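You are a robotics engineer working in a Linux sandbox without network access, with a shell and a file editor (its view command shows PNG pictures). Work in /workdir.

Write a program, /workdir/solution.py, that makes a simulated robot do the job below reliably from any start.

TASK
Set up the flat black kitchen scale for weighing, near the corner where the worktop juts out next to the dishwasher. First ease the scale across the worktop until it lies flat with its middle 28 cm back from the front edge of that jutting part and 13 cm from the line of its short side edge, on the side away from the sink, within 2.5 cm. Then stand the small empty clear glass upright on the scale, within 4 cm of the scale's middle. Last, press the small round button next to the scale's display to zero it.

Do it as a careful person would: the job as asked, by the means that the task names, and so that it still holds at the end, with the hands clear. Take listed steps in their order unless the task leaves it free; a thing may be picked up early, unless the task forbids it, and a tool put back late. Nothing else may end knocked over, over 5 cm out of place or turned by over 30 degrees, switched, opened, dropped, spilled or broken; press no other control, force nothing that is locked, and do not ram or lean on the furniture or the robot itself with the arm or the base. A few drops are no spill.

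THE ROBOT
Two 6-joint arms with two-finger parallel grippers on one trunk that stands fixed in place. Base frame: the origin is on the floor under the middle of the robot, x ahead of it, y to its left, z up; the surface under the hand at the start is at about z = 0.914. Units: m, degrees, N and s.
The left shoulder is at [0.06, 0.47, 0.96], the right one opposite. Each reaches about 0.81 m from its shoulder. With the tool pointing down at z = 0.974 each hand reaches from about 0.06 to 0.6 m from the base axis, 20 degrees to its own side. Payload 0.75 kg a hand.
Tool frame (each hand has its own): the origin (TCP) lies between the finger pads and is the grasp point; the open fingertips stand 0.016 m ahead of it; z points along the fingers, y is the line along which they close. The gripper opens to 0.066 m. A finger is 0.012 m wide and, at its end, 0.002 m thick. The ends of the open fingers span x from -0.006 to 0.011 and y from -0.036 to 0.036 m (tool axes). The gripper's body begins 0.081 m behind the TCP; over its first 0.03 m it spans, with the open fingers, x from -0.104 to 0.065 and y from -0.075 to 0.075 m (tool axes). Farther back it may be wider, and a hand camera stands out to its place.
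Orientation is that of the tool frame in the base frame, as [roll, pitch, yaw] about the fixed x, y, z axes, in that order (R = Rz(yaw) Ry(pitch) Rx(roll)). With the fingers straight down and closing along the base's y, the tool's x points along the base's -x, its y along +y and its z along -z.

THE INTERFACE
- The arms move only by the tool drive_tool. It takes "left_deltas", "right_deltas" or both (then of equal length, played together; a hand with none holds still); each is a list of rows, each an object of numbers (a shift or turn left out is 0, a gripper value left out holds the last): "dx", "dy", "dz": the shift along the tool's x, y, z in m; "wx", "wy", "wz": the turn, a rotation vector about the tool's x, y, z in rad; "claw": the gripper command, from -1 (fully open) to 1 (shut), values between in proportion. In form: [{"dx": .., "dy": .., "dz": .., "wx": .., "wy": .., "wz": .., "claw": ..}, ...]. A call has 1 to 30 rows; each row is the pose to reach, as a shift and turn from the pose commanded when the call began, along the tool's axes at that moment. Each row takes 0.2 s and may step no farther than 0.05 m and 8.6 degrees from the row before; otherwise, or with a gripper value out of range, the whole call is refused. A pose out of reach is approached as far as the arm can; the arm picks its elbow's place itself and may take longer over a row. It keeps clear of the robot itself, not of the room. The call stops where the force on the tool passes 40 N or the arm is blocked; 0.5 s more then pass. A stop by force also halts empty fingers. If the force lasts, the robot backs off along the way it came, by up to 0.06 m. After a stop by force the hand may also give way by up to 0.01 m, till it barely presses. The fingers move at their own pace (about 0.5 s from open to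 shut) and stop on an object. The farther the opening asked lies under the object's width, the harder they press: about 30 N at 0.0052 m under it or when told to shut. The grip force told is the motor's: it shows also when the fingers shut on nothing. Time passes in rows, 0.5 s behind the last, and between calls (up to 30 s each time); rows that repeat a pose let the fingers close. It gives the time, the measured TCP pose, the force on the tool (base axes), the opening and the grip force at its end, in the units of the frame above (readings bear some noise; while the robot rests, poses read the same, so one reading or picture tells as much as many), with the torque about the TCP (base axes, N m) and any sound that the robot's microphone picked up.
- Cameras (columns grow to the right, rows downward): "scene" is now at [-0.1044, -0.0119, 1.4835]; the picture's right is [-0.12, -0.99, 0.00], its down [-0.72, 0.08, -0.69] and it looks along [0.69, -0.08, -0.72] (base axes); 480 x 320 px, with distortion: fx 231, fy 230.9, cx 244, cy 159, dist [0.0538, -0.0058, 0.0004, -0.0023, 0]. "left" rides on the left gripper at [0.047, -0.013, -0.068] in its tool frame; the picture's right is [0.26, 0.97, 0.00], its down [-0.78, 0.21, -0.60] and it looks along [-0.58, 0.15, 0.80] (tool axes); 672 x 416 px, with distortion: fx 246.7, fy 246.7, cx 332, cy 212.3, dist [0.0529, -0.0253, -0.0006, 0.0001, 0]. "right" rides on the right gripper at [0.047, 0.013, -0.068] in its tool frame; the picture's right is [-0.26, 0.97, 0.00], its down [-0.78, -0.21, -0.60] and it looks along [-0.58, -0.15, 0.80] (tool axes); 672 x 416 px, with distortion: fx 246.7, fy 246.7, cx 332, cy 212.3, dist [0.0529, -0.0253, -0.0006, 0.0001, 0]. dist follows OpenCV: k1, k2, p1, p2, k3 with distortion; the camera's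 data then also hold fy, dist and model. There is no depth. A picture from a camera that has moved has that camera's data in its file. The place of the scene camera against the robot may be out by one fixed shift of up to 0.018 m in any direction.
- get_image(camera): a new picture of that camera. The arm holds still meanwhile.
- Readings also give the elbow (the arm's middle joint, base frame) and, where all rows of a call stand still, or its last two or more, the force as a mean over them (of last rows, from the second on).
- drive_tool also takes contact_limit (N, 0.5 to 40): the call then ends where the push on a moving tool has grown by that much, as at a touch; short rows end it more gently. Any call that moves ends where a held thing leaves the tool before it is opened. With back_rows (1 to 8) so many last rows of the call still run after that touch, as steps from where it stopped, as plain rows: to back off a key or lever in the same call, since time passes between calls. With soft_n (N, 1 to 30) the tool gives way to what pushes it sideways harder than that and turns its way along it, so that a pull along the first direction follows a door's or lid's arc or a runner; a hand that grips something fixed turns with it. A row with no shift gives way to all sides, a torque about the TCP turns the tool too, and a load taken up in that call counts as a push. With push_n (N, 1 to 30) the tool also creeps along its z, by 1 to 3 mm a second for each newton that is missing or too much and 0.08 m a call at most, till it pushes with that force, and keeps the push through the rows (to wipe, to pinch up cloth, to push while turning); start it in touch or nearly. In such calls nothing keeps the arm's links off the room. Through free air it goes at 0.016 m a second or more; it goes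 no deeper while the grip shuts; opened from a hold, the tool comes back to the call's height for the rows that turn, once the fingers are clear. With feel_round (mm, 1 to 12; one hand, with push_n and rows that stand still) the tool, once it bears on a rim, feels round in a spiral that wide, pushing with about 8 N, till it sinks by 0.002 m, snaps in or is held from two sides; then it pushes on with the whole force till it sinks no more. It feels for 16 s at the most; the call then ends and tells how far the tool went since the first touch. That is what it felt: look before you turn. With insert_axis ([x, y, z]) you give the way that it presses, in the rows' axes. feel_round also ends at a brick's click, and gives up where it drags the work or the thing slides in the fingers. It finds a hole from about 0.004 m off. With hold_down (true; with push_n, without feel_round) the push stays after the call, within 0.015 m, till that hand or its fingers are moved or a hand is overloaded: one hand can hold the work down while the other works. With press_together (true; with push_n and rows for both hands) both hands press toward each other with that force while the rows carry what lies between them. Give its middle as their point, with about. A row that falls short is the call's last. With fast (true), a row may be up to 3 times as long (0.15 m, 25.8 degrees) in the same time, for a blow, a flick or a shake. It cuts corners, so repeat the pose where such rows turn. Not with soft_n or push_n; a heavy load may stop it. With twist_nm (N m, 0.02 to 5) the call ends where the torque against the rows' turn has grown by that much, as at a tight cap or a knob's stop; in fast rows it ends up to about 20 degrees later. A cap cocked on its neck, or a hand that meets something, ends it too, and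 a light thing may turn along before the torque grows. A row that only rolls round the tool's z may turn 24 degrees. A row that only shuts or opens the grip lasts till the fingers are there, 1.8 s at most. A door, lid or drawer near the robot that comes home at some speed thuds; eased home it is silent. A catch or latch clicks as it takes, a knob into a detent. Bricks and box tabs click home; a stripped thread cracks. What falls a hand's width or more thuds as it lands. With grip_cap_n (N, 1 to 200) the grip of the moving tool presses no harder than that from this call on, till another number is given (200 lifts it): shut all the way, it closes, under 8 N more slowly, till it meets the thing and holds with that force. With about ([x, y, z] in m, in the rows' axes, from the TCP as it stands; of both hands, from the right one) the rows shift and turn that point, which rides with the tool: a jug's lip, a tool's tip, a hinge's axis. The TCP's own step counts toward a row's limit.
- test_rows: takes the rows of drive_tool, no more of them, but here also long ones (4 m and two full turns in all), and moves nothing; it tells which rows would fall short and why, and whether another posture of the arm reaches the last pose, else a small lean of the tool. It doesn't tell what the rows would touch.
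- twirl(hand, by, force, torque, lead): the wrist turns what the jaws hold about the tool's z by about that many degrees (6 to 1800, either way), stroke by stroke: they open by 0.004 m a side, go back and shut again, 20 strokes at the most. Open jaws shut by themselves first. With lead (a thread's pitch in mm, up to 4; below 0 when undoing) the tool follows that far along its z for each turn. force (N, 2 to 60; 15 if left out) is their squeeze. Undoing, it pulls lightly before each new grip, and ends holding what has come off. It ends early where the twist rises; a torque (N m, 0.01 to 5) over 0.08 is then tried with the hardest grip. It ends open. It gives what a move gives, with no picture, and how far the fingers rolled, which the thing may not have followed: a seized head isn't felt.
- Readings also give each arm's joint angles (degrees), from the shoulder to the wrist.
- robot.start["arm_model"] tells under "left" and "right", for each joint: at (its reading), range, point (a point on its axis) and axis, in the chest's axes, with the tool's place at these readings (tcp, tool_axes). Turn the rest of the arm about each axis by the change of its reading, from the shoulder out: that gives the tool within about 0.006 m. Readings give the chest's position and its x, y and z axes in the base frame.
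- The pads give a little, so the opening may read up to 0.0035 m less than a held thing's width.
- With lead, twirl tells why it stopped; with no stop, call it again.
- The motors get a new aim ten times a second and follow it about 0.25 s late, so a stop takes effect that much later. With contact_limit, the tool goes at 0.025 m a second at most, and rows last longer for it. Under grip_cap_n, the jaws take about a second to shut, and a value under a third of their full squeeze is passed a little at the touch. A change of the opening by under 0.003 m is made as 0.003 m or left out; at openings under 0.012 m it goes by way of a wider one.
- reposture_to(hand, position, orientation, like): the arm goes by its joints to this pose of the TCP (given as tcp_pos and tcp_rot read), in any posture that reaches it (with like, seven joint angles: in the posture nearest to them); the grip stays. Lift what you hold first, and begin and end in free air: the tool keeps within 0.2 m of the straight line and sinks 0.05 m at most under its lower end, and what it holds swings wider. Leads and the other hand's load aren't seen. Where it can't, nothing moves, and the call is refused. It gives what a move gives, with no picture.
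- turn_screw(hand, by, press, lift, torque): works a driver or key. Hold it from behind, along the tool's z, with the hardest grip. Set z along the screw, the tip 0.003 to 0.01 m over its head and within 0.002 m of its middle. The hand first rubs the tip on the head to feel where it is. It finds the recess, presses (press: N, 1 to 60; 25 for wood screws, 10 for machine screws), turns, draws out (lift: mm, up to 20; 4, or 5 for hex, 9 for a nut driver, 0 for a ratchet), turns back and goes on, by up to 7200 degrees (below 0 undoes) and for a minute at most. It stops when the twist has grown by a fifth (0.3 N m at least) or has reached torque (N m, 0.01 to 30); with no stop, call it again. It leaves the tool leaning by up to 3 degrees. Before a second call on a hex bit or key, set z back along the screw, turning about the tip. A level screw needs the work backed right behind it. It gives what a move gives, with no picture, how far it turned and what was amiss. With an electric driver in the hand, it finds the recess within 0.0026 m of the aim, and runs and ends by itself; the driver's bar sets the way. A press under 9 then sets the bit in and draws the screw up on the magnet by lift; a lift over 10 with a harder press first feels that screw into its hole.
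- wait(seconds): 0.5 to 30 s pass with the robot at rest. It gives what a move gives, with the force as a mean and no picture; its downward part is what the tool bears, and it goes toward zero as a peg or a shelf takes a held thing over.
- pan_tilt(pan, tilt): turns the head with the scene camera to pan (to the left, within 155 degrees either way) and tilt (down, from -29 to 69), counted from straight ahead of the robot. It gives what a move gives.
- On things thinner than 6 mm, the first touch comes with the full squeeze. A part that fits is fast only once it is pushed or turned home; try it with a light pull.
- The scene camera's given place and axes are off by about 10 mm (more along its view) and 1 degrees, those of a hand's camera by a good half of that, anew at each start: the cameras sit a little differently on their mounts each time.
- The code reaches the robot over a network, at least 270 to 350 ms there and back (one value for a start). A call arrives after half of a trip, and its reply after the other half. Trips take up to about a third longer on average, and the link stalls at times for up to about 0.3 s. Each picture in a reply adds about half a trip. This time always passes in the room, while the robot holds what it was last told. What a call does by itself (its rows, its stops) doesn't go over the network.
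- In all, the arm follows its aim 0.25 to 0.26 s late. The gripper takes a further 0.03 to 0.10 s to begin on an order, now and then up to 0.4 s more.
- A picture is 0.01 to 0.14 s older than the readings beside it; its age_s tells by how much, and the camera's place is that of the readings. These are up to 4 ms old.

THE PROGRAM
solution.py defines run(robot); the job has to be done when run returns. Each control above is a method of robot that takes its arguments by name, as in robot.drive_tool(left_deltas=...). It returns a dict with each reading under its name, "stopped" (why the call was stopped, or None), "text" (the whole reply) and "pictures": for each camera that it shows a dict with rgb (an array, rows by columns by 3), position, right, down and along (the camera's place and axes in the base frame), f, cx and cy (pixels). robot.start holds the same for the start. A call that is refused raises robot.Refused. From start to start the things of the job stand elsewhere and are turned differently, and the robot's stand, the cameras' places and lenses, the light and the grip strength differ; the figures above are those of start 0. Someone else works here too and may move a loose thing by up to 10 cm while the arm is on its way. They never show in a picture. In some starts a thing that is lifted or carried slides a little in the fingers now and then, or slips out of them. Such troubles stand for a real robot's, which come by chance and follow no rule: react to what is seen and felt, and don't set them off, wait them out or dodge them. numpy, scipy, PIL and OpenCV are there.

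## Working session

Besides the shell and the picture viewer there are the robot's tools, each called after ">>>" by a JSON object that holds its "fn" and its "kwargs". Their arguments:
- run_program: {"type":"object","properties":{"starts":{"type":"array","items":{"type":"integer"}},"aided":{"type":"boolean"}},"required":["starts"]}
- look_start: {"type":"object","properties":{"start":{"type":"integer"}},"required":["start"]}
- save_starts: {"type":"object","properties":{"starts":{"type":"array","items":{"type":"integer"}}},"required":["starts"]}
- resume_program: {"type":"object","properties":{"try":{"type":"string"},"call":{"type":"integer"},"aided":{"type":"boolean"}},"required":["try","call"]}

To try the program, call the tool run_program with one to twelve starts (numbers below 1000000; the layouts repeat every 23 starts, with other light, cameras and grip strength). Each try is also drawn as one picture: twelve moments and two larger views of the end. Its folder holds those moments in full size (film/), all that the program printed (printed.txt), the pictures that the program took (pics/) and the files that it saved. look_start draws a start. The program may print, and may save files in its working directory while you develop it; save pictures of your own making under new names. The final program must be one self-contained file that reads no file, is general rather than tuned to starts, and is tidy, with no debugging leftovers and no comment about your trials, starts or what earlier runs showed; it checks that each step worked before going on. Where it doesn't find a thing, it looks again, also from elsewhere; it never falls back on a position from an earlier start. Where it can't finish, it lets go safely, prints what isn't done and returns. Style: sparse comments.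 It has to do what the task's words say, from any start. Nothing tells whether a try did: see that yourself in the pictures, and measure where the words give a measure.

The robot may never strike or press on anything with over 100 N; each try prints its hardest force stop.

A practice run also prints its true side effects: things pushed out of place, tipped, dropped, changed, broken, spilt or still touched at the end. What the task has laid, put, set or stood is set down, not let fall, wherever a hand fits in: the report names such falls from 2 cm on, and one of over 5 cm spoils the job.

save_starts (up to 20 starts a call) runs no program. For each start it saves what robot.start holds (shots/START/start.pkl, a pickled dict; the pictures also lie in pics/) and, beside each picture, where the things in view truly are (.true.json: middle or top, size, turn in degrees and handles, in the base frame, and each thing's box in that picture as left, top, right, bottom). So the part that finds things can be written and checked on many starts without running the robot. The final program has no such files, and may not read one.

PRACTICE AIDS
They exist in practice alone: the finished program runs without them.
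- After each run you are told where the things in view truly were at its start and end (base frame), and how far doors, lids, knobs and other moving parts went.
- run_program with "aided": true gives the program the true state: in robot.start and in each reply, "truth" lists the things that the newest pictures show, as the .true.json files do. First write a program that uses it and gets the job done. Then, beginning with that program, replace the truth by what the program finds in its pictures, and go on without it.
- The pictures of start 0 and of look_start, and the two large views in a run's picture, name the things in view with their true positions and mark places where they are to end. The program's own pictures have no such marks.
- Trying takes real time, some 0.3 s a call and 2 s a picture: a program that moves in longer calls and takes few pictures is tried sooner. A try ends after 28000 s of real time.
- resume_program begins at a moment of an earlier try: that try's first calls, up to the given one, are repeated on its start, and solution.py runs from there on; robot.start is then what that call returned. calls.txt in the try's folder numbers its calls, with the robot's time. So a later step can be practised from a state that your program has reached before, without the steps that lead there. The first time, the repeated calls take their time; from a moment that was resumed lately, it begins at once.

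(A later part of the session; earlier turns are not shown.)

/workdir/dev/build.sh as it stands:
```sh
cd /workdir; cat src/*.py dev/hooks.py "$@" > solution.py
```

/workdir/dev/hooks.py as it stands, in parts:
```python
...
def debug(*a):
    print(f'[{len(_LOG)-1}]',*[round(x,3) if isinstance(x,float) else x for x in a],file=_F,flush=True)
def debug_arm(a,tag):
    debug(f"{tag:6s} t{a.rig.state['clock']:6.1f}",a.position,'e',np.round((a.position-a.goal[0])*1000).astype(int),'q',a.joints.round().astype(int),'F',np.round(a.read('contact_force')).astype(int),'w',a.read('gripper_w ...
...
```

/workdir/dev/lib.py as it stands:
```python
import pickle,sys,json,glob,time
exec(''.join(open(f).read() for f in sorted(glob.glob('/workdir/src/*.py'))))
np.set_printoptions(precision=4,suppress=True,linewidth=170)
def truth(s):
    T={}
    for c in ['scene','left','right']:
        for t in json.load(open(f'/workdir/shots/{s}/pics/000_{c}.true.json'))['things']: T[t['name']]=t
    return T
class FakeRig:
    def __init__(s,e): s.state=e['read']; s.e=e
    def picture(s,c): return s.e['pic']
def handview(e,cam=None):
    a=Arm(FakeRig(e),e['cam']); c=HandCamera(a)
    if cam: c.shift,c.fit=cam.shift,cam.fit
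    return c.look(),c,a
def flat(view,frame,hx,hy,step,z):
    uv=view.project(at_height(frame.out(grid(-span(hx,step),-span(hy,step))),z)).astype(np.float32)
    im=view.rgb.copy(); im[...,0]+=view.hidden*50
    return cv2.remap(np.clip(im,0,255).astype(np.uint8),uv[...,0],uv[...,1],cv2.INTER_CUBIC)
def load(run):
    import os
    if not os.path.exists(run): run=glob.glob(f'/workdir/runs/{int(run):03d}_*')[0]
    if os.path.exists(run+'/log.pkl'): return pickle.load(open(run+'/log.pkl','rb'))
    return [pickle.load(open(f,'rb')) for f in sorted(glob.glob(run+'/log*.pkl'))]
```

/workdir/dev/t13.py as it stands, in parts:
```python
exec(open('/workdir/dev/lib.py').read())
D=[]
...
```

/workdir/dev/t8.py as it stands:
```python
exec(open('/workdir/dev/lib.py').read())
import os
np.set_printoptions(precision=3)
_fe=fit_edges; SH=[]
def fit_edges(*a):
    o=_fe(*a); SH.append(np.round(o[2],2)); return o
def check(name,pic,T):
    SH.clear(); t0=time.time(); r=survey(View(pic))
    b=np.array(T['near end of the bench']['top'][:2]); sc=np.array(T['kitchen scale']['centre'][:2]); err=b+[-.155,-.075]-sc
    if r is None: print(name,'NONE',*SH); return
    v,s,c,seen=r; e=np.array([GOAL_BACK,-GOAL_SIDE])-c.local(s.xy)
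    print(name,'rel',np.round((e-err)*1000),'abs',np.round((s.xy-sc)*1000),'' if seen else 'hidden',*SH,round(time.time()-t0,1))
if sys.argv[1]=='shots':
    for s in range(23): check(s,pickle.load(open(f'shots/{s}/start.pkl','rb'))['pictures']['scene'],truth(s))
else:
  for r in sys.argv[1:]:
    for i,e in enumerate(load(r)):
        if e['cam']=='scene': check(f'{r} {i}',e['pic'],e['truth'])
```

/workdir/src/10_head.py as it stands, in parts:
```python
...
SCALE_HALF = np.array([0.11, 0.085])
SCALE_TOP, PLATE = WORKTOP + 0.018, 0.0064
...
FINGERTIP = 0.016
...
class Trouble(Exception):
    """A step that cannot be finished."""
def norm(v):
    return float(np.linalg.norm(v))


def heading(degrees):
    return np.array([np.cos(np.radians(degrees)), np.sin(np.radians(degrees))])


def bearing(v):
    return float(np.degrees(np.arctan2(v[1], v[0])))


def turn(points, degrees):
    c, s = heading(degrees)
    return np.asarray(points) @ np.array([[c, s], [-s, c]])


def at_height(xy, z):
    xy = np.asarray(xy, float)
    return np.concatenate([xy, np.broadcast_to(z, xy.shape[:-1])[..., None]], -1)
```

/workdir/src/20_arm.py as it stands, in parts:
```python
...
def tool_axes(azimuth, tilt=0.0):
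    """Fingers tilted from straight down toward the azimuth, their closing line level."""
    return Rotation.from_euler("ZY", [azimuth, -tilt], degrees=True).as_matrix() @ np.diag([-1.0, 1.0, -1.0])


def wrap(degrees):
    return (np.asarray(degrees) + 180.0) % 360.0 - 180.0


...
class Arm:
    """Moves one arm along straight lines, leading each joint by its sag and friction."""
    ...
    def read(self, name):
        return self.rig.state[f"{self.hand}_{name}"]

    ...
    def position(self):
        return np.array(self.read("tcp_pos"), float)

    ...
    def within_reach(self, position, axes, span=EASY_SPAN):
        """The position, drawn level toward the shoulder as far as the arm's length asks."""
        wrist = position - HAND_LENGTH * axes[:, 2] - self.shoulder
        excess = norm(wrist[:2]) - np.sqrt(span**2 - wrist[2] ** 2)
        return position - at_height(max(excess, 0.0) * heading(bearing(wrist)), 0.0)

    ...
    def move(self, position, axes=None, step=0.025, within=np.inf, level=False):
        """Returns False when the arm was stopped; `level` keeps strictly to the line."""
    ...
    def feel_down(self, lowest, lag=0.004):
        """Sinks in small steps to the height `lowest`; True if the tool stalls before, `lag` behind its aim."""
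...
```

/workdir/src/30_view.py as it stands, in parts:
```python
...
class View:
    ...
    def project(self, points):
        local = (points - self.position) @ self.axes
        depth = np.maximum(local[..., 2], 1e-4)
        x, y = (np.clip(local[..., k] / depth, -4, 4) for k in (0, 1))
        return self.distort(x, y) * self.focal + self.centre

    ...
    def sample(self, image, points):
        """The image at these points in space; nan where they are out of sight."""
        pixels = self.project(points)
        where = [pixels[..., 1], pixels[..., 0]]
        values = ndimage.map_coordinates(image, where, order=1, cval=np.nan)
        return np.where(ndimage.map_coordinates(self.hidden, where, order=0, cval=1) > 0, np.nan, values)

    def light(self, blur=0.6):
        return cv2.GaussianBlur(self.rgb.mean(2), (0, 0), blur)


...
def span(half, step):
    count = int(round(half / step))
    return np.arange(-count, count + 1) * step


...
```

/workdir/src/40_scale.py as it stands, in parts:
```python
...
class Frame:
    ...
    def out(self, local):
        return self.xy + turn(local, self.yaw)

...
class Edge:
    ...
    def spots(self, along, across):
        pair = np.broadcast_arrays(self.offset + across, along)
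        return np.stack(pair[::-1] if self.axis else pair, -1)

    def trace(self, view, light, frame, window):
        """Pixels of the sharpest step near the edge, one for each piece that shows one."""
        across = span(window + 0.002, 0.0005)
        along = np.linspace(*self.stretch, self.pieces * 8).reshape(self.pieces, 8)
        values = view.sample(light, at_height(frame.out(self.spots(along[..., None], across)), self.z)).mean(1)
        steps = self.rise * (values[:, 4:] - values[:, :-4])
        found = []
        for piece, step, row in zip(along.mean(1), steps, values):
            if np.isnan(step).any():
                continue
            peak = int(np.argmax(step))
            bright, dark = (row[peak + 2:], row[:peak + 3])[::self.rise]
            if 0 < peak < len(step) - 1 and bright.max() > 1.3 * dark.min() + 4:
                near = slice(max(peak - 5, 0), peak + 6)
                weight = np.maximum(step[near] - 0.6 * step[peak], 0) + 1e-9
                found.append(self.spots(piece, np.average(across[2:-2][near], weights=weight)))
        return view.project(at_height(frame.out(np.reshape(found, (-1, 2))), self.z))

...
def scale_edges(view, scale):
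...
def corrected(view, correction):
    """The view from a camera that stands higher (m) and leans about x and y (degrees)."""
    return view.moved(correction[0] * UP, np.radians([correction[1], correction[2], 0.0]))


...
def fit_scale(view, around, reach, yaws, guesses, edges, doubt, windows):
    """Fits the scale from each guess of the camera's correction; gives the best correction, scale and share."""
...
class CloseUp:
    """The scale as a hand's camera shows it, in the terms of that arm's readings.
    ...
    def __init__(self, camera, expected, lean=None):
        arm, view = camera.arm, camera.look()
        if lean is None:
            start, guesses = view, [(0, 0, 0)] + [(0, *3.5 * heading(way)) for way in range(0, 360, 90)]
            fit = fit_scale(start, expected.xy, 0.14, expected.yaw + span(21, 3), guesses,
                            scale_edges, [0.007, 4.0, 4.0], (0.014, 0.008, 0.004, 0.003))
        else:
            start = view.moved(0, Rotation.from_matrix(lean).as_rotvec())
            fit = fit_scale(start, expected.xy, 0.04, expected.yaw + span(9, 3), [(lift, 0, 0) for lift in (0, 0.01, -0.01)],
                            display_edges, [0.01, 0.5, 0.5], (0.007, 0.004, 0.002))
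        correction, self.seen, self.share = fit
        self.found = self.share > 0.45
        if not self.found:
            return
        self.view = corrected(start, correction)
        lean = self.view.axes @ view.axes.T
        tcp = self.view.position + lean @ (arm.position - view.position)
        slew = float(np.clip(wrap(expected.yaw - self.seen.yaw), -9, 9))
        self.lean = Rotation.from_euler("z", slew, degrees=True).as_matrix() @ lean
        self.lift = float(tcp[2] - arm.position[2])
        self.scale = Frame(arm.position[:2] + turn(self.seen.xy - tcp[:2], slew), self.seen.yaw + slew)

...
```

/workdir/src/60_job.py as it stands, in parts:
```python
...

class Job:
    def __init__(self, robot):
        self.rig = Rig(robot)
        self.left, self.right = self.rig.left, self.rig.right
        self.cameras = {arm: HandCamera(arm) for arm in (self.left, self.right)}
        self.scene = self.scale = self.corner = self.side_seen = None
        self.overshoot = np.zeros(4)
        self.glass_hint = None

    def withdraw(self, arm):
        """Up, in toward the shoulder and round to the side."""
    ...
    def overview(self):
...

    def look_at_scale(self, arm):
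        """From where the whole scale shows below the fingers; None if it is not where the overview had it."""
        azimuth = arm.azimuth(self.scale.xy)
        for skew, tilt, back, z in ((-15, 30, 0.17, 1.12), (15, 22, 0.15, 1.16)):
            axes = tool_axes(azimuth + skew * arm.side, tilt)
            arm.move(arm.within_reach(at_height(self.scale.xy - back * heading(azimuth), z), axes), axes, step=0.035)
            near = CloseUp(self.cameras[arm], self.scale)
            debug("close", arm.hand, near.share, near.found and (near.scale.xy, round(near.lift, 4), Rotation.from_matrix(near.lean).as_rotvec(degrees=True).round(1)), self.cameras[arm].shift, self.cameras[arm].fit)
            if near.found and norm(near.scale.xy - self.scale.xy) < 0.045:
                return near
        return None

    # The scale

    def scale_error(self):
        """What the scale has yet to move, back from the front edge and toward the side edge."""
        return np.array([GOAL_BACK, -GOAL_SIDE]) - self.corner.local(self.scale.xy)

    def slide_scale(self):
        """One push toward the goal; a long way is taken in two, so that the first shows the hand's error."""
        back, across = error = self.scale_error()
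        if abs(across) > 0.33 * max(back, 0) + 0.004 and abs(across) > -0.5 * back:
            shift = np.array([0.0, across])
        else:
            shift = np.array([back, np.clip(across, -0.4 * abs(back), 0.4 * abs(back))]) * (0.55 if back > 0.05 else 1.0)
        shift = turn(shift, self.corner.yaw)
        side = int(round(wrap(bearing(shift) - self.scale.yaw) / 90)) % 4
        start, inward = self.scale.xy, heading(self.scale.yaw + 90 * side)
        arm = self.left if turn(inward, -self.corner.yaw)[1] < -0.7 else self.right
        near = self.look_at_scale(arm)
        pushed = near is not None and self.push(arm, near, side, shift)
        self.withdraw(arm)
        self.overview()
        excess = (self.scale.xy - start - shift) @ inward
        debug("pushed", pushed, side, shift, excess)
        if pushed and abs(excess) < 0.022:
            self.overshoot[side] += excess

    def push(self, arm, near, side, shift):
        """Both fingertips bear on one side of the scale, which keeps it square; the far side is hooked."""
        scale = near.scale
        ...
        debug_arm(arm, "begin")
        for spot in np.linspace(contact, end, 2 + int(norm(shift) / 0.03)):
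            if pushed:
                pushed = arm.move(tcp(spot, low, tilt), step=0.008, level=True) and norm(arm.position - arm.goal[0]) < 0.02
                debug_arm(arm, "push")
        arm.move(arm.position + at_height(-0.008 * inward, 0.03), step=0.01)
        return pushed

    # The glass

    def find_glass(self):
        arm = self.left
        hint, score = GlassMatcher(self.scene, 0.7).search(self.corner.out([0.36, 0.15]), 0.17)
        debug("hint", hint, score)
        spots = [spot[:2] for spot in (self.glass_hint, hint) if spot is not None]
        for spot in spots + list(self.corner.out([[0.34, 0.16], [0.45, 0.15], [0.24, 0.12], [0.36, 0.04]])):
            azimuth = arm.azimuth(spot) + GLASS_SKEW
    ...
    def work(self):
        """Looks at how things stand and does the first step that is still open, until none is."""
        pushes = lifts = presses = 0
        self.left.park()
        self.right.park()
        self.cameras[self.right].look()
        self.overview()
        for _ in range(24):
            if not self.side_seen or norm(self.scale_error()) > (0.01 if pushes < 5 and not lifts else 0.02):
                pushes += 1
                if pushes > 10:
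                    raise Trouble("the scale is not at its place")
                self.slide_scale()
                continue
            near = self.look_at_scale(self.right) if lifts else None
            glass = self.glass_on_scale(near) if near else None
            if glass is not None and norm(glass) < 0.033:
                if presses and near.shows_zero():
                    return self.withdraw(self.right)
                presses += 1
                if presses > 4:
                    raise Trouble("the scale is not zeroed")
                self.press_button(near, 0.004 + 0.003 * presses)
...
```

```bash
cd /workdir; cat $(ls -d runs/*|tail -1)/dbg.txt
```

```text
[0]    TRUTH right scale[ 0.459 -0.079  0.923]y-90t0 glass[0.633 0.206 0.952]y-122t0
[1] scale error [ 0.1475 -0.0408] [ 0.4557 -0.0793] 0.502 -0.755 False
[2] close right 0.636 (array([ 0.4612, -0.0773]), 0.0038, array([ 3.6,  1.7, -3.7])) [-0.0103  0.0011  0.0127] 0.871
[2] tilt 12 0.542
[2] felt [4.6 0.3 1.9 4.4 1.7 2.1 0.2 0.1]
[2] top    t  33.3 [ 0.4133 -0.0752  0.9504] e [0 2 6] q [ 53  32  66 -13  76  52] F [ 6  9 18] w 0.065
[2] top 0.0
[2] felt nothing [-0.6  3.9  4.1  2.9  2.7  2.8  1.9]
[2] begin  t  47.1 [ 0.3227 -0.0548  0.9422] e [ 1 -1  1] q [ 63  26  77 -14  74  64] F [2 2 6] w 0.066
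[2] push   t  48.8 [ 0.3438 -0.0543  0.9365] e [-3 -1 -3] q [ 61  28  74 -14  74  61] F [-12 -17  -2] w 0.066
[2] push   t  50.5 [ 0.3708 -0.0578  0.939 ] e [-3  3  0] q [ 58  30  70 -13  75  58] F [-14 -16  -2] w 0.066
[2] push   t  52.2 [ 0.3967 -0.0703  0.9396] e [-4 -1  0] q [ 55  31  69 -13  75  54] F [-14 -13  -1] w 0.066
[2] push   t  53.9 [ 0.4292 -0.0752  0.9399] e [2 2 0] q [ 52  34  64 -13  75  51] F [-17 -16  -3] w 0.066
[3]    TRUTH scene scale[ 0.543 -0.1    0.923]y-92t0 glass[0.633 0.206 0.952]y-122t0
[3] scale error [ 0.06   -0.0213] [ 0.5433 -0.0943] -1.644 -0.508 True
[3] pushed True 0 [ 0.0808 -0.0235] 0.007
[4] close right 0.636 (array([ 0.5439, -0.0961]), 0.0059, array([ 3.7,  1.7, -3.5])) [-0.0103  0.0011  0.0127] 0.871
[4] tilt 27 0.542
[4] felt [ 4.3  0.7  4.8  1.1  3.1  2.7  0.3 -0. ]
[4] top    t  86.3 [ 0.493  -0.0945  0.9513] e [1 0 6] q [ 49  33  68 -26  63  53] F [ 4  9 17] w 0.066
[4] top 0.0
[4] felt nothing [3.2 5.1 0.8 2.7 3.5 2.7 3.2]
[4] begin  t  98.2 [ 0.3952 -0.0662  0.9431] e [1 1 1] q [ 60  26  80 -29  63  67] F [1 2 6] w 0.066
[4] push   t  99.8 [ 0.4186 -0.0701  0.9357] e [-1 -2 -5] q [ 57  29  77 -28  63  64] F [-11 -15   0] w 0.066
[4] push   t 101.3 [ 0.4344 -0.0709  0.9381] e [-2  3 -2] q [ 55  30  74 -27  63  62] F [-7 -7  0] w 0.066
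[4] push   t 102.8 [ 0.45   -0.0786  0.9423] e [-2  1  2] q [ 54  30  73 -27  63  59] F [-15 -14  -1] w 0.066
[5]    TRUTH scene scale[ 0.568 -0.103  0.923]y-91t0 glass[0.633 0.206 0.952]y-122t0
[5] scale error [ 0.0363 -0.0166] [ 0.5589 -0.1021] -0.286 -0.051 True
[5] pushed True 0 [ 0.0329 -0.012 ] -0.017
[6] close left 0.591 (array([ 0.5701, -0.1057]), -0.0004, array([ 2.7, -1.8, -2.7])) [-0.0067  0.0064  0.0069] 0.698
[6] tilt 57 0.636
[7] scale error [ 0.0367 -0.0167] [ 0.558 -0.103] -0.31 -0.053 True
[7] pushed False 3 [-0.     -0.0166] -0.016
[8] close left 0.614 (array([ 0.5695, -0.1059]), 0.0006, array([ 2.8, -1.7, -2.9])) [-0.0067  0.0064  0.0069] 0.698
[8] tilt 57 0.635
[9] scale error [ 0.0364 -0.017 ] [ 0.5592 -0.1017] -0.314 -0.172 True
[9] pushed False 3 [-0.     -0.0167] -0.018
[10] close left 0.568 (array([ 0.5696, -0.1063]), -0.0003, array([ 2.6, -1.7, -2.9])) [-0.0067  0.0064  0.0069] 0.698
[10] tilt 57 0.636
[11] scale error [ 0.0364 -0.0172] [ 0.5619 -0.1002] -0.349 -0.304 True
[11] pushed False 3 [-0.0001 -0.017 ] -0.019
[12] close left 0.636 (array([ 0.5694, -0.1061]), 0.0012, array([ 2.9, -1.6, -3. ])) [-0.0067  0.0064  0.0069] 0.698
[12] tilt 57 0.636
[13] scale error [ 0.0361 -0.0168] [ 0.5595 -0.1013] -0.228 -0.137 True
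[13] pushed False 3 [-0.0001 -0.0172] -0.016
[14] close left 0.568 (array([ 0.5704, -0.1056]), -0.0011, array([ 2.5, -1.8, -2.6])) [-0.0067  0.0064  0.0069] 0.698
[14] tilt 57 0.636
[15] scale error [ 0.0372 -0.0163] [ 0.5567 -0.1039] -0.29 0.073 True
[15] pushed False 3 [-0.     -0.0168] -0.014
[16] close left 0.568 (array([ 0.5698, -0.1057]), -0.0004, array([ 2.6, -1.7, -2.8])) [-0.0067  0.0064  0.0069] 0.698
[16] tilt 57 0.635
[17] scale error [ 0.0362 -0.017 ] [ 0.5587 -0.1017] -0.265 -0.148 True
[17] pushed False 3 [ 0.     -0.0163] -0.019
[18] close left 0.591 (array([ 0.5707, -0.1061]), -0.0017, array([ 2.7, -1.8, -2.8])) [-0.008   0.0069  0.0064] 0.698
[18] tilt 57 0.637
[19] scale error [ 0.0359 -0.0169] [ 0.5601 -0.1014] -0.211 -0.164 True
[19] pushed False 3 [-0.    -0.017] -0.017
[20] close left 0.614 (array([ 0.5708, -0.106 ]), -0.0017, array([ 2.7, -1.8, -2.7])) [-0.008   0.0069  0.0064] 0.698
[20] tilt 57 0.637
[21] scale error [ 0.036  -0.0165] [ 0.5597 -0.1015] -0.263 -0.064 True
[21] pushed False 3 [-0.     -0.0169] -0.017
```

```bash
cd /workdir; python3 - <<'E'
s=open('src/60_job.py').read()
a=s.index("    def slide_scale("); b=s.index("    # The glass")
s=s[:a]+'''    def slide_scale(self):
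        """One push toward the goal; a long way is taken in two, so that the first shows the hand's error."""
        back, across = error = self.scale_error()
        leg = 0.6 * back if back > 0.05 else back
        shifts = [(leg, np.clip(across, -0.38 * abs(leg), 0.38 * abs(leg)))] * int(abs(back) > 0.005)
        if abs(across) > 0.008:
            shifts.insert(0 if abs(across) > 0.28 * abs(back) + 0.008 else 1, (0.0, across))
        pushes = (Push(self, self.scale, turn(shift, self.corner.yaw)) for shift in shifts)
        push = next((push for push in pushes if push.stretch(push.tilt) < Arm.FULL_SPAN - 0.006), None)
        if push is None:
            return False
        near = self.look_at_scale(push.arm)
        pushed = near is not None and Push(self, near.scale, push.shift).run(near.lean)
        self.withdraw(push.arm)
        self.overview()
        excess = (turn(error - self.scale_error(), self.corner.yaw) - push.shift) @ push.inward
        debug("pushed", pushed, push.side, push.shift, excess)
        if pushed and abs(excess) < 0.02:
            self.overshoot[push.side] += 0.7 * excess
        return True

'''+s[b:]
a=s.index("class Job:")
s=s[:a]+'''class Push:
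    """Both fingertips bear on one side of the scale, which keeps it square; the far side is hooked."""

    def __init__(self, job, scale, shift):
        self.shift, self.side = shift, int(round(wrap(bearing(shift) - scale.yaw) / 90)) % 4
        self.inward = inward = heading(scale.yaw + 90 * self.side)
        back, across = turn(inward, -job.corner.yaw)
        self.arm, self.hook = job.left if across < -0.7 else job.right, back < -0.7
        self.azimuth = bearing(inward) + 180 * self.hook + np.clip(wrap(job.corner.yaw - scale.yaw), -4, 4)
        along, depth, width = turn(inward, 90), SCALE_HALF[self.side % 2], SCALE_HALF[1 - self.side % 2]
        off_centre = np.clip(-depth * (shift @ along) / (shift @ inward), 0.06 - width, width - 0.06)
        self.contact = scale.xy - inward * (depth + job.overshoot[self.side]) + along * off_centre
        self.probe, self.begin = scale.xy - 0.4 * depth * inward, self.contact - 0.022 * inward
        self.tilt = min(range(12, 58, 3), key=lambda tilt: max(self.stretch(tilt), 0.545))

    def tcp(self, spot, z, tilt=None):
        """With the fingertips' lower end at the height z, and the part that meets the scale at the spot."""
        cos, sin = heading(tilt or self.tilt)
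        lead = FINGERTIP * sin + (-0.011 * cos - 0.01 * sin / cos if self.hook else 0.001)
        return at_height(spot - lead * heading(self.azimuth), z + FINGERTIP * cos + 0.011 * sin)

    def stretch(self, tilt):
        return max(self.arm.stretch(self.tcp(spot, SCALE_TOP, tilt), tool_axes(self.azimuth, tilt))
                   for spot in (self.probe, self.begin, self.contact + self.shift))

    def run(self, lean):
        """Feels for the scale's top, steps down beside it and pushes; False if something was in the way."""
        arm, tcp, axes = self.arm, self.tcp, lean.T @ tool_axes(self.azimuth, self.tilt)
        debug("tilt", self.tilt, self.stretch(self.tilt))
        arm.move(arm.within_reach(tcp(self.probe, SCALE_TOP + 0.1), axes), axes)
        if not (arm.move(tcp(self.probe, SCALE_TOP + 0.018), within=0.003) and arm.feel_down(tcp(self.probe, SCALE_TOP - 0.012)[2])):
            return False
        top = arm.position[2] - tcp(self.probe, 0.0)[2]
        debug_arm(arm, "top")
        debug("top", top - SCALE_TOP)
        arm.move(tcp(self.probe, top + 0.02))
        pushed = arm.move(tcp(self.begin, top + 0.012), within=0.002) and not arm.feel_down(tcp(self.begin, top - 0.007)[2])
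        debug_arm(arm, "begin")
        for spot in np.linspace(self.contact, self.contact + self.shift, 2 + int(norm(self.shift) / 0.03)):
            if pushed:
                pushed = arm.move(tcp(spot, top - 0.01), step=0.008, level=True) and norm(arm.position - arm.goal[0]) < 0.02
                debug_arm(arm, "push")
        arm.move(arm.position + at_height(-0.008 * self.inward, 0.03), step=0.01)
        return pushed


'''+s[a:]
s=s.replace('''            if not self.side_seen or norm(self.scale_error()) > (0.01 if pushes < 5 and not lifts else 0.02):
                pushes += 1
                if pushes > 10:
                    raise Trouble("the scale is not at its place")
                self.slide_scale()
                continue
''','''            miss = norm(self.scale_error()) if self.side_seen else np.inf
            if miss > (0.011 if pushes < 5 and not lifts else 0.02):
                pushes += 1
                if pushes <= 10 and self.slide_scale():
                    continue
                if miss > 0.024:
                    raise Trouble("the scale is not at its place, and the glass and the button are left")
''')
open('src/60_job.py','w').write(s)
E
sh dev/build.sh
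```

```text
(no output)
```

>>> {"fn": "run_program", "kwargs": {"starts": [5], "aided": true}}

```text
start 5: the program ran to its end; ended at 423 s after 196 calls; force stops 0; side effects: none; picture: runs/015_start5/film.png
truly, at the start (base frame, m): kitchen scale middle [0.459, -0.079, 0.923], turned -90.0 degrees; near end of the bench top [0.755, -0.045, 0.914], turned -90.0 degrees; juice glass middle [0.633, 0.206, 0.952], turned -122.0 degrees; kitchen scale tare button middle [0.373, -0.134, 0.933], slid to -0.0 (shut 0.0, open 0.002); dishwasher start button middle [0.477, 0.182, 0.808], slid to -0.0 (shut 0.0, open 0.003); dishwasher quick button middle [0.477, 0.24, 0.808], slid to -0.0 (shut 0.0, open 0.003); dishwasher power button middle [0.477, 0.298, 0.808], slid to -0.0 (shut 0.0, open 0.003)
truly, at the end (base frame, m): kitchen scale middle [0.606, -0.113, 0.923], turned -91.0 degrees; near end of the bench top [0.755, -0.045, 0.914], turned -90.0 degrees; juice glass middle [0.633, 0.206, 0.952], turned -122.0 degrees; salad spinner bowl middle [0.688, 0.442, 0.984], turned -90.0 degrees; salad spinner basket middle [0.688, 0.442, 0.977], turned -90.0 degrees; striped tea towel middle [0.578, 0.698, 0.929], its own corners [[0.607, 0.805, 0.843], [0.414, 0.666, 0.861], [0.611, 0.6, 0.921], [0.476, 0.711, 0.941]], 25% lying open; dishwasher quick button middle [0.477, 0.24, 0.808], slid to -0.0 (shut 0.0, open 0.003); used cereal bowl middle [0.66, -0.6, 0.948], turned -90.0 degrees
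truly, parts that move: kitchen scale tare button slides from 0 (shut) to 2 (open) mm: -0 at the start, -0 to -0 on the way, -0 at the end; dishwasher start button slides from 0 (shut) to 3 (open) mm: -0 at the start, -0 to -0 on the way, -0 at the end; dishwasher quick button slides from 0 (shut) to 3 (open) mm: -0 at the start, -0 to -0 on the way, -0 at the end; dishwasher power button slides from 0 (shut) to 3 (open) mm: -0 at the start, -0 to -0 on the way, -0 at the end; cutlery drawer slides from 0 (shut) to 590 (open) mm: 0 at the start, 0 to 0 on the way, 0 at the end; spray trigger turns from 0 (shut) to 22 (open) degrees: -0 at the start, -0 to -0 on the way, -0 at the end; utensil drawer slides from 0 (shut) to 590 (open) mm: 0 at the start, 0 to 0 on the way, 0 at the end
Not done: the glass does not stand on the scale's middle, and the scale is not zeroed
```

```bash
cd /workdir; cat $(ls -d runs/*|tail -1)/dbg.txt
```

```text
[0]    TRUTH right scale[ 0.459 -0.079  0.923]y-90t0 glass[0.633 0.206 0.952]y-122t0
[1] scale error [ 0.1466 -0.0384] [ 0.454  -0.0825] 0.308 0.109 False
[2] close right 0.591 (array([ 0.461 , -0.0915]), -0.0045, array([ 2.2,  0.1, -2.8])) [-0.0103  0.0011  0.0127] 0.871
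[2] tilt 12 0.531
[2] felt [ 4.1  2.3  4.   2.1  1.6  2.6  0.1 -0. ]
[2] top    t  35.7 [ 0.4126 -0.0902  0.9501] e [0 1 6] q [ 51  29  71 -11  74  50] F [ 6 10 20] w 0.066
[2] top 0.0
[2] felt nothing [1.5 2.6 2.8 2.4 3.7 2.9 2.3 3.4]
[2] begin  t  48.9 [ 0.3246 -0.0644  0.9398] e [0 3 2] q [ 61  24  80 -12  71  62] F [0 1 7] w 0.066
[2] push   t  50.4 [ 0.3434 -0.0686  0.934 ] e [-3 -2 -6] q [ 59  26  79 -12  71  59] F [ -9 -16  -2] w 0.066
[2] push   t  52.1 [ 0.3642 -0.0714  0.9403] e [-4  4  0] q [ 57  27  76 -11  73  56] F [-14 -15  -4] w 0.066
[2] push   t  53.8 [ 0.3881 -0.0815  0.9405] e [-2  2  0] q [ 54  28  74 -11  73  53] F [-14 -13  -1] w 0.066
[2] push   t  55.5 [ 0.4105 -0.0928  0.9399] e [-2 -1  0] q [ 51  29  72 -10  73  51] F [-16 -14  -2] w 0.066
[2] push   t  57.2 [ 0.4372 -0.1001  0.9399] e [3 0 0] q [ 48  31  68 -10  73  48] F [-16 -15  -2] w 0.066
[3]    TRUTH scene scale[ 0.551 -0.106  0.923]y-92t0 glass[0.633 0.206 0.952]y-122t0
[3] scale error [ 0.052  -0.0166] [ 0.5434 -0.0974] -1.847 -0.568 True
[3] pushed True 0 [ 0.088  -0.0333] 0.006
[4] close right 0.591 (array([ 0.553, -0.104]), 0.006, array([ 3.7,  1.8, -3.8])) [-0.0103  0.0011  0.0127] 0.871
[4] tilt 24 0.544
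[4] felt [-0.1  3.4  2.3  2.3  2.8  3.5  1.5  0.2]
[4] top    t  90.9 [ 0.5025 -0.1015  0.9511] e [1 1 6] q [ 47  34  64 -22  66  49] F [ 7 10 16] w 0.066
[4] top 0.0
[4] felt nothing [1.7 3.3 3.1 3.3 2.7 3.5 2.5]
[4] begin  t 102.6 [ 0.4094 -0.0737  0.9425] e [0 1 0] q [ 57  28  77 -25  64  62] F [1 2 6] w 0.066
[4] push   t 104.0 [ 0.4319 -0.0753  0.94  ] e [ 0  0 -1] q [ 55  30  74 -25  65  59] F [-10 -13  -2] w 0.066
[4] push   t 105.6 [ 0.4431 -0.0804  0.939 ] e [-4  1 -2] q [ 53  31  72 -24  65  57] F [-15 -15  -2] w 0.066
[4] push   t 107.0 [ 0.4618 -0.0866  0.9415] e [-1  1  0] q [ 51  32  70 -23  65  54] F [-15 -13  -1] w 0.066
[5]    TRUTH scene scale[ 0.579 -0.109  0.923]y-91t0 glass[0.633 0.206 0.952]y-122t0
[5] scale error [ 0.0231 -0.0127] [ 0.5761 -0.1023] -0.732 -0.512 True
[5] pushed True 0 [ 0.0311 -0.0122] -0.003
[6] close right 0.636 (array([ 0.5807, -0.1052]), 0.0064, array([ 3.9,  1.7, -3.5])) [-0.0103  0.0011  0.0127] 0.871
[6] tilt 30 0.545
[6] felt [ 2.6  2.1  4.5  2.4  0.5  3.7  0.3 -0. ]
[6] top    t 138.1 [ 0.5283 -0.1031  0.9514] e [1 1 6] q [ 46  36  64 -28  61  51] F [ 7 10 16] w 0.066
[6] top 0.0
[6] felt nothing [1.7 5.8 2.6 2.7 3.4 2.8 3.3]
[6] begin  t 149.6 [ 0.4355 -0.0775  0.9415] e [-2  1 -1] q [ 56  28  78 -32  60  64] F [0 2 6] w 0.066
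[6] push   t 151.1 [ 0.4599 -0.08    0.9411] e [ 1 -1  0] q [ 53  31  74 -30  60  61] F [-12 -16  -2] w 0.066
[6] push   t 152.6 [ 0.4773 -0.0852  0.9377] e [-5  2 -4] q [ 51  32  72 -29  60  58] F [-15 -14  -1] w 0.066
[7]    TRUTH scene scale[ 0.596 -0.111  0.923]y-91t0 glass[0.633 0.206 0.952]y-122t0
[7] scale error [ 0.0068 -0.0116] [ 0.593 -0.104] -1.084 -0.528 True
[7] pushed True 0 [ 0.023 -0.009] -0.007
[8] close right 0.682 (array([ 0.5979, -0.109 ]), 0.007, array([ 3.8,  1.7, -3.8])) [-0.0103  0.0011  0.0127] 0.871
[8] tilt 36 0.538
[8] felt [6.8 1.6 0.5 2.  1.3 2.8 0.8 0.4]
[8] top    t 187.5 [ 0.5428 -0.106   0.9516] e [-1  2  6] q [ 46  35  68 -34  54  55] F [ 4  7 14] w 0.066
[8] top 0.0
[8] felt nothing [5.2 2.3 3.6 3.2 3.4 3. ]
[8] begin  t 200.4 [ 0.4585 -0.0823  0.9437] e [ 0 -1 -2] q [ 55  28  80 -38  56  68] F [1 3 6] w 0.066
[8] push   t 201.8 [ 0.478  -0.0806  0.9388] e [-2  1 -3] q [ 53  31  76 -38  55  66] F [-13 -14  -1] w 0.066
[8] push   t 203.1 [ 0.4866 -0.0841  0.9398] e [ 0  0 -2] q [ 52  32  75 -36  55  64] F [-14 -14   0] w 0.066
[9]    TRUTH scene scale[ 0.606 -0.113  0.923]y-91t0 glass[0.633 0.206 0.952]y-122t0
[9] scale error [ 0.0028 -0.0082] [ 0.5923 -0.1123] 0.099 0.019 True
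[9] pushed True 0 [ 0.0068 -0.0026] -0.003
[10] close left 0.409 False [-0.0076  0.0067  0.006 ] 0.68
[11] close left 0.318 False [-0.0076  0.0067  0.006 ] 0.68
[12] scale error [ 0.0036 -0.0083] [ 0.5908 -0.112 ] 0.206 0.015 True
[13] close right 0.659 (array([ 0.6069, -0.108 ]), 0.0067, array([ 3.9,  1.6, -3.2])) [-0.0103  0.0011  0.0127] 0.871
[13] on scale [-0.0904 -0.0104] 0.213
[14] close left 0.273 False [-0.008   0.0056  0.0072] 0.683
[15] close left 0.295 False [-0.008   0.0056  0.0072] 0.683
[16] scale error [ 0.0028 -0.0082] [ 0.5921 -0.1121] 0.193 0.032 True
[17] close right 0.682 (array([ 0.6068, -0.1076]), 0.0061, array([ 3.9,  1.6, -3.3])) [-0.0103  0.0011  0.0127] 0.871
[17] on scale [-0.0904 -0.012 ] 0.211
[18] close left 0.386 False [-0.008   0.0063  0.0059] 0.691
[19] close left 0.318 False [-0.0083  0.0066  0.0076] 0.745
[20] scale error [ 0.0022 -0.0085] [ 0.593  -0.1111] 0.183 -0.054 True
[21] close right 0.636 (array([ 0.6067, -0.108 ]), 0.0063, array([ 3.9,  1.5, -3.2])) [-0.0103  0.0011  0.0127] 0.871
[21] on scale [-0.0896 -0.012 ] 0.217
[22] close left 0.409 False [-0.0083  0.0066  0.0076] 0.745
[23] close left 0.273 False [-0.008   0.0066  0.0077] 0.746
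[24] scale error [ 0.0029 -0.0083] [ 0.5918 -0.1112] 0.231 -0.005 True
[25] close right 0.659 (array([ 0.6065, -0.1075]), 0.0065, array([ 4. ,  1.6, -3.1])) [-0.0103  0.0011  0.0127] 0.871
[25] on scale [-0.0904 -0.0104] 0.213
[26] close left 0.409 False [-0.008   0.0066  0.0077] 0.746
[27] close left 0.295 False [-0.008   0.0066  0.0077] 0.746
[28] scale error [ 0.0028 -0.0084] [ 0.5918 -0.1115] 0.193 -0.021 True
[29] close right 0.636 (array([ 0.6063, -0.108 ]), 0.0063, array([ 3.9,  1.6, -3.1])) [-0.0103  0.0011  0.0127] 0.871
[29] on scale [-0.0896 -0.0104] 0.227
[30] close left 0.364 False [-0.008   0.0066  0.0077] 0.746
[31] close left 0.318 False [-0.008   0.0066  0.0077] 0.746
[32] scale error [ 0.0026 -0.0082] [ 0.5926 -0.1123] 0.13 0.036 True
[33] close right 0.636 (array([ 0.6072, -0.1086]), 0.0054, array([ 4. ,  1.4, -3.4])) [-0.0103  0.0011  0.0127] 0.871
[33] on scale [-0.0896 -0.0104] 0.229
```

```bash
cd /workdir; python3 dev/t9.py 15 10 11 14 13
```

```text
10 left 0.41 0.41 0.41 0.27 0.25 False 4.0 [-0.008  0.007  0.006] 0.68
11 left 0.18 0.3 0.25 0.25 False 4.3 [-0.008  0.007  0.006] 0.68
13 right 0.66 0.66 0.66 0.66 0.59 (array([0.003, 0.002]), 0.0067, array([ 3.928,  1.608, -4.37 ])) 2.5 [-0.01   0.001  0.013] 0.87
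14 left 0.34 0.23 0.41 0.23 0.32 False 4.1 [-0.008  0.006  0.007] 0.68
```

View /workdir/pics/v.png

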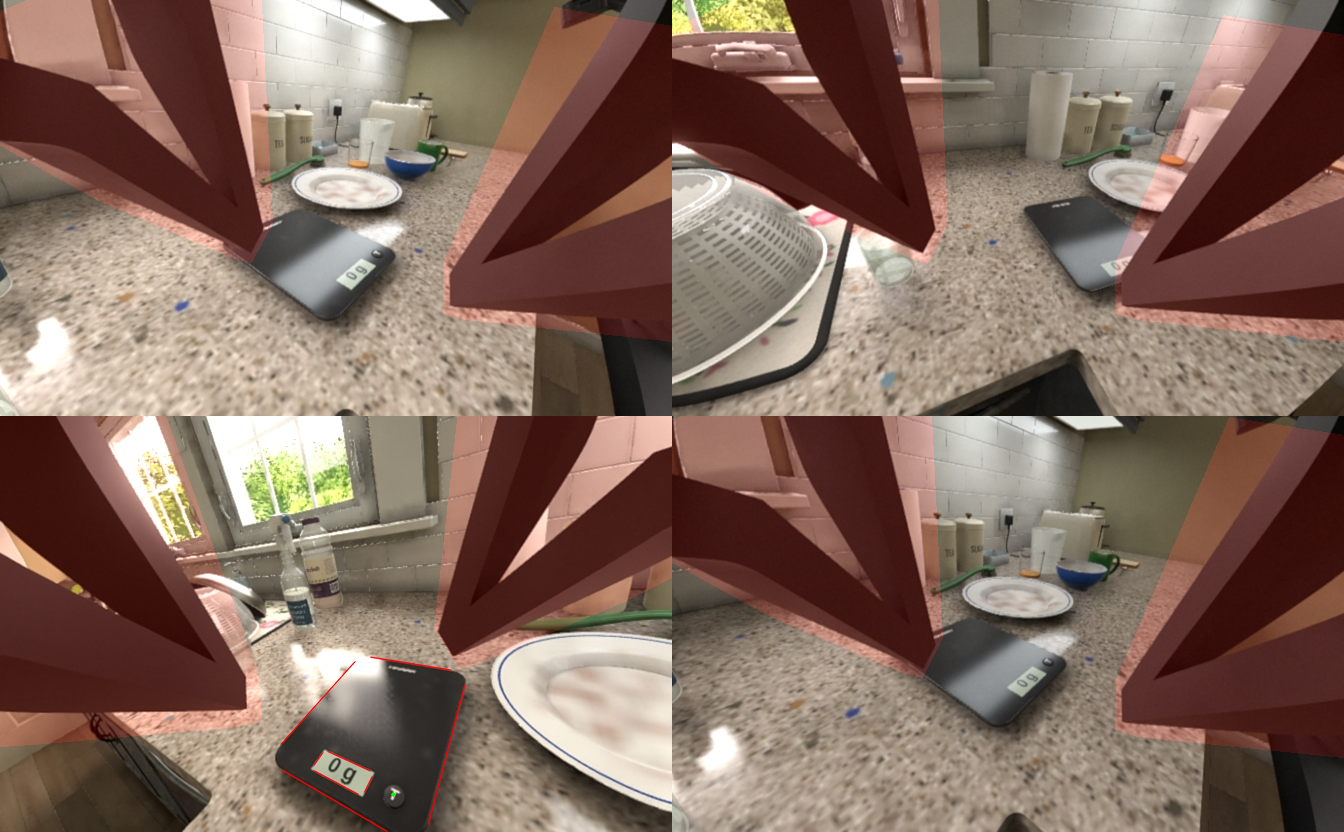

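```bash
cd /workdir; cat > dev/t12.py <<'E'
exec(open('/workdir/dev/lib.py').read())
ims=[]
for arg in sys.argv[1:]:
    run,i=arg.split(':'); i=int(i); L=load(run); c=None; e=L[i]
    for f in L[:i+1]:
        if f['cam']==e['cam']: v,c,a=handview(f,c)
    t=e['truth']['kitchen scale']
    cor,seen,share=fit_scale(v,np.array(t['centre'][:2]),.14,t['yaw']+90+span(21,3),[(0,0,0)]+[(0,*3.5*heading(w)) for w in range(0,360,90)],scale_edges,[.007,4,4],(.014,.008,.004,.003))
    print(cor,seen.xy,seen.yaw,share); w=corrected(v,cor)
    K=4; im=cv2.resize(np.uint8(255*(v.rgb/255)**.6),None,fx=K,fy=K,interpolation=cv2.INTER_CUBIC)
    for ed in scale_edges(w,seen):
        p=w.project(at_height(seen.out(ed.spots(np.linspace(*ed.stretch,9),0)),ed.z))*K+1.5
        cv2.polylines(im,[np.int32(p)],False,(255,0,0),1)
        for q in ed.trace(w,v.light(),seen,.003)*K+1.5: cv2.circle(im,tuple(np.int32(q)),2,(0,255,0),-1)
    u=np.int32(w.project(at_height(seen.xy,SCALE_TOP))*K); y=max(u[1]-350,0)
    ims.append(im[y:y+640,u[0]-400:u[0]+400][::-1,::-1])
cv2.imwrite('pics/v.png',np.hstack(ims)[...,::-1])
E
python3 dev/t12.py 15:10 15:13
```

```text
[-0.0009  2.6395 -1.6204] [ 0.6173 -0.1043] 2.9473926041851612 0.4090909090909091
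[0.0058 3.8617 1.7573] [ 0.6003 -0.0976] 3.3704670065235893 0.6590909090909091
```

View /workdir/pics/v.png

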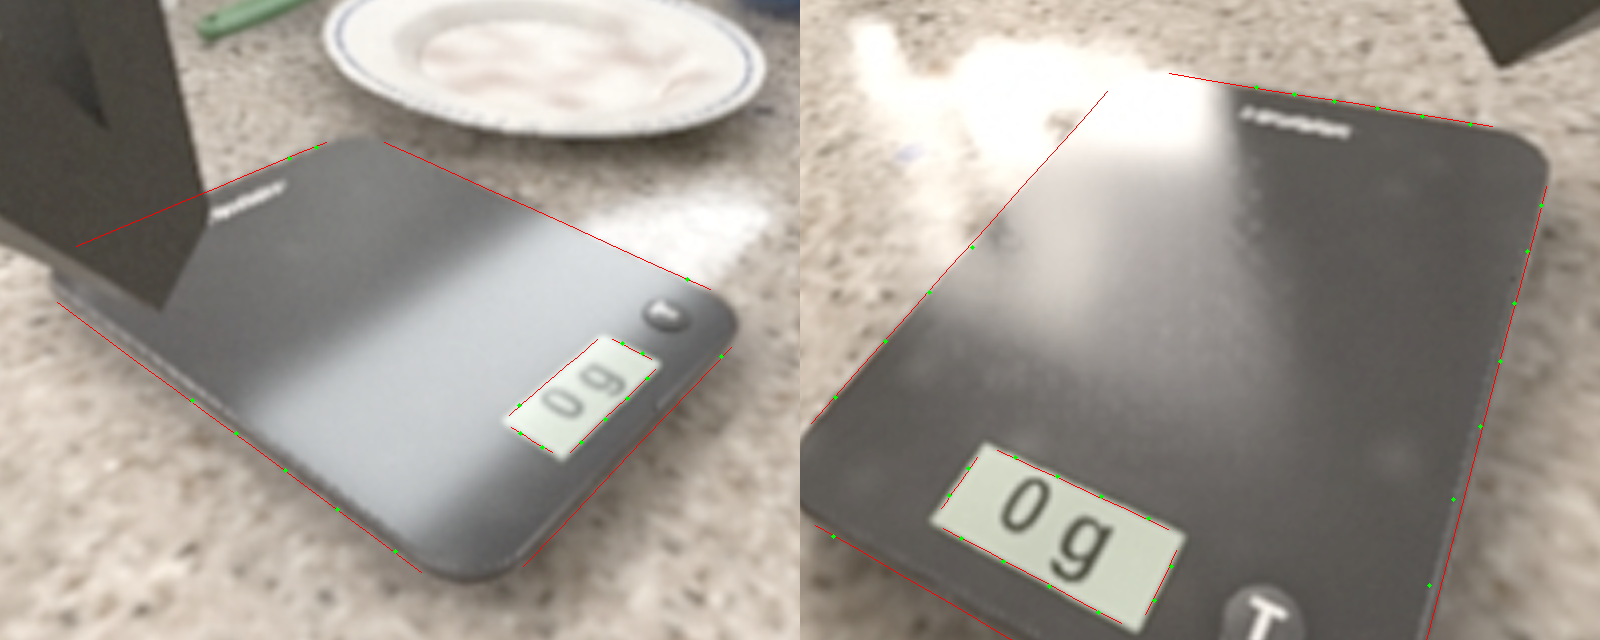

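```bash
cd /workdir; python3 - <<'E'
s=open('src/40_scale.py').read()
a=s.index("        across = span(window + 0.002"); b=s.index("        return view.project(at_height(frame.out(np.reshape")
s=s[:a]+'''        margin = 10
        across = span(window + 0.0005 * margin, 0.0005)
        along = np.linspace(*self.stretch, self.pieces * 8).reshape(self.pieces, 8)
        values = view.sample(light, at_height(frame.out(self.spots(along[..., None], across)), self.z)).mean(1)
        found = []
        for piece, row in zip(along.mean(1), values):
            if np.isnan(row).any():
                continue
            step = self.rise * (np.roll(row, -2) - np.roll(row, 2))[margin:-margin]
            peak = int(np.argmax(step))
            dark, bright = (row[peak:peak + margin - 2].mean(), row[peak + margin + 3:peak + 2 * margin + 1].mean())[::self.rise]
            if 0 < peak < len(step) - 1 and bright > 1.15 * dark + 3:
                near = slice(max(peak - 5, 0), peak + 6)
                weight = np.maximum(step[near] - 0.6 * step[peak], 0) + 1e-9
                found.append(self.spots(piece, np.average(across[margin:-margin][near], weights=weight)))
'''+s[b:]
s=s.replace("self.found = self.share > 0.45","self.found = self.share > 0.4")
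open('src/40_scale.py','w').write(s)
s=open('src/60_job.py').read()
a=s.index("    def look_at_scale("); b=s.index("    # The scale")
s=s[:a]+'''    def look_at_scale(self, arm):
        """From where the whole scale shows below the fingers; None if it is not where the overview had it."""
        azimuth = arm.azimuth(self.scale.xy)
        for skew, back, z in ((-12, 0.17, 1.12), (12, 0.16, 1.16), (-12, 0.13, 1.19)):
            for tilt in range(15, 55, 3):
                axes = tool_axes(azimuth + skew * arm.side, tilt)
                spot = arm.within_reach(at_height(self.scale.xy - back * heading(azimuth), z), axes)
                if bearing([z - SCALE_TOP, norm(spot[:2] - self.scale.xy)]) < tilt + 13:
                    break
            arm.move(spot, axes, step=0.035)
            near = CloseUp(self.cameras[arm], self.scale)
            debug("close", arm.hand, near.share, near.found and (near.scale.xy, round(near.lift, 4), Rotation.from_matrix(near.lean).as_rotvec(degrees=True).round(1)), self.cameras[arm].shift, self.cameras[arm].fit)
            if near.found:
                return near if norm(near.scale.xy - self.scale.xy) < 0.05 else None
        return None

'''+s[b:]
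open('src/60_job.py','w').write(s)
E
python3 dev/t9.py 15 2 10 11 13 14 15; python3 dev/t9.py 12 2 5 7 10 13 15 33; python3 dev/t8.py shots; sh dev/build.sh
```

```text
2 right 0.61 0.66 0.64 0.61 0.52 (array([0.004, 0.001]), 0.0032, array([ 3.772,  1.636, -4.291])) 6.1 [-0.01   0.001  0.013] 0.87
10 left 0.45 0.5 0.45 0.3 0.45 (array([-0.002, -0.005]), -0.002, array([ 2.636, -1.634, -3.917])) 3.2 [-0.008  0.007  0.006] 0.68
11 left 0.16 0.36 0.36 0.25 False 3.1 [-0.008  0.007  0.006] 0.68
13 right 0.64 0.64 0.64 0.64 0.57 (array([0.003, 0.002]), 0.0068, array([ 3.938,  1.625, -4.357])) 3.1 [-0.01   0.001  0.013] 0.87
14 left 0.5 0.5 0.52 0.36 0.34 (array([-0.002, -0.006]), -0.0021, array([ 2.547, -1.622, -3.817])) 4.0 [-0.008  0.006  0.007] 0.68
15 left 0.16 0.3 0.3 0.16 0.3 False 5.2 [-0.008  0.006  0.007] 0.68
2 left 0.89 (array([ 0.002, -0.007]), 0.0067, array([-1.002,  1.544, -1.994])) 0.7 [ 0.007  0.003 -0.002] 0.73
5 right 0.86 (array([0.002, 0.002]), 0.0017, array([-2.264, -2.683,  3.847])) 0.5 [-0.    -0.004  0.005] 0.77
7 right 0.84 (array([0.002, 0.002]), 0.0014, array([-2.289, -2.708,  3.845])) 0.7 [-0.    -0.004  0.005] 0.77
10 right 0.84 (array([0.001, 0.003]), 0.0009, array([-2.032, -2.951,  4.527])) 1.1 [-0.    -0.004  0.005] 0.77
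13 left 0.93 (array([ 0.001, -0.008]), 0.0054, array([-1.097,  1.247, -2.396])) 1.3 [ 0.007  0.003 -0.002] 0.73
15 left 0.93 (array([ 0.001, -0.008]), 0.0056, array([-1.04 ,  1.317, -2.469])) 1.2 [ 0.007  0.003 -0.002] 0.73
33 right 0.8 0.8 0.57 0.57 0.8 (array([0.001, 0.002]), 0.0036, array([-2.384, -2.253,  4.182])) 5.4 [-0.    -0.004  0.005] 0.77
0 rel [ 1. -1.] abs [-7. 11.]  [1.] [1.   0.94] 1.8
1 rel [ 2. 15.] abs [-3. -6.] hidden [0.91] [0.91 0.89] 1.9
2 rel [-0.  1.] abs [4. 0.]  [0.98] [0.98 0.94] 2.3
3 rel [ 2. -0.] abs [-13.  -9.]  [0.93] [0.93 0.91] 1.6
4 rel [ 1. -0.] abs [-3. 14.]  [0.86] [0.89 0.91] 1.7
5 rel [4. 3.] abs [-6. -1.] hidden [0.95] [0.95 0.89] 2.0
6 rel [ 2. -0.] abs [-19. -22.]  [0.91] [0.91 0.91] 2.1
7 rel [ 3. -1.] abs [ 4. 19.]  [0.91] [0.91 0.94] 2.0
8 rel [ 2. -0.] abs [ 3. 12.]  [0.98] [0.98 0.94] 1.7
9 rel [2. 1.] abs [-4. -4.]  [0.91] [0.91 0.91] 1.9
10 rel [2. 2.] abs [-6. -0.]  [0.86] [0.86 0.91] 3.0
11 rel [ 2. -0.] abs [-4. -4.]  [0.98] [0.98 0.94] 1.9
12 rel [ 3. -0.] abs [-6.  4.]  [0.98] [0.98 0.97] 1.8
13 rel [ 2. -1.] abs [-8.  8.]  [0.98] [0.95 0.97] 2.1
14 rel [ 3. -0.] abs [-1.  5.]  [0.98] [0.98 0.79] 2.9
15 rel [1. 0.] abs [1. 3.]  [1.] [1.   0.94] 2.2
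16 rel [ 2. 10.] abs [10. 11.] hidden [0.75] [0.75] [0.77] [0.75] [0.75 0.89] 6.7
17 rel [1. 8.] abs [-5.  4.] hidden [0.89] [0.89 0.93] 2.2
18 rel [ 3. 22.] abs [-4.  1.] hidden [0.91] [0.91 0.96] 1.8
19 rel [ 2. -0.] abs [-13.   1.]  [0.86] [0.86 0.94] 2.0
20 rel [-1.  3.] abs [-11.  -1.]  [0.75] [0.73] [0.75] [0.73] [0.75 0.94] 5.8
21 rel [ 2. -0.] abs [4. 6.]  [0.91] [0.91 0.91] 1.8
22 rel [ 1. -0.] abs [-12.  -2.]  [0.86] [0.86 0.94] 1.6
```

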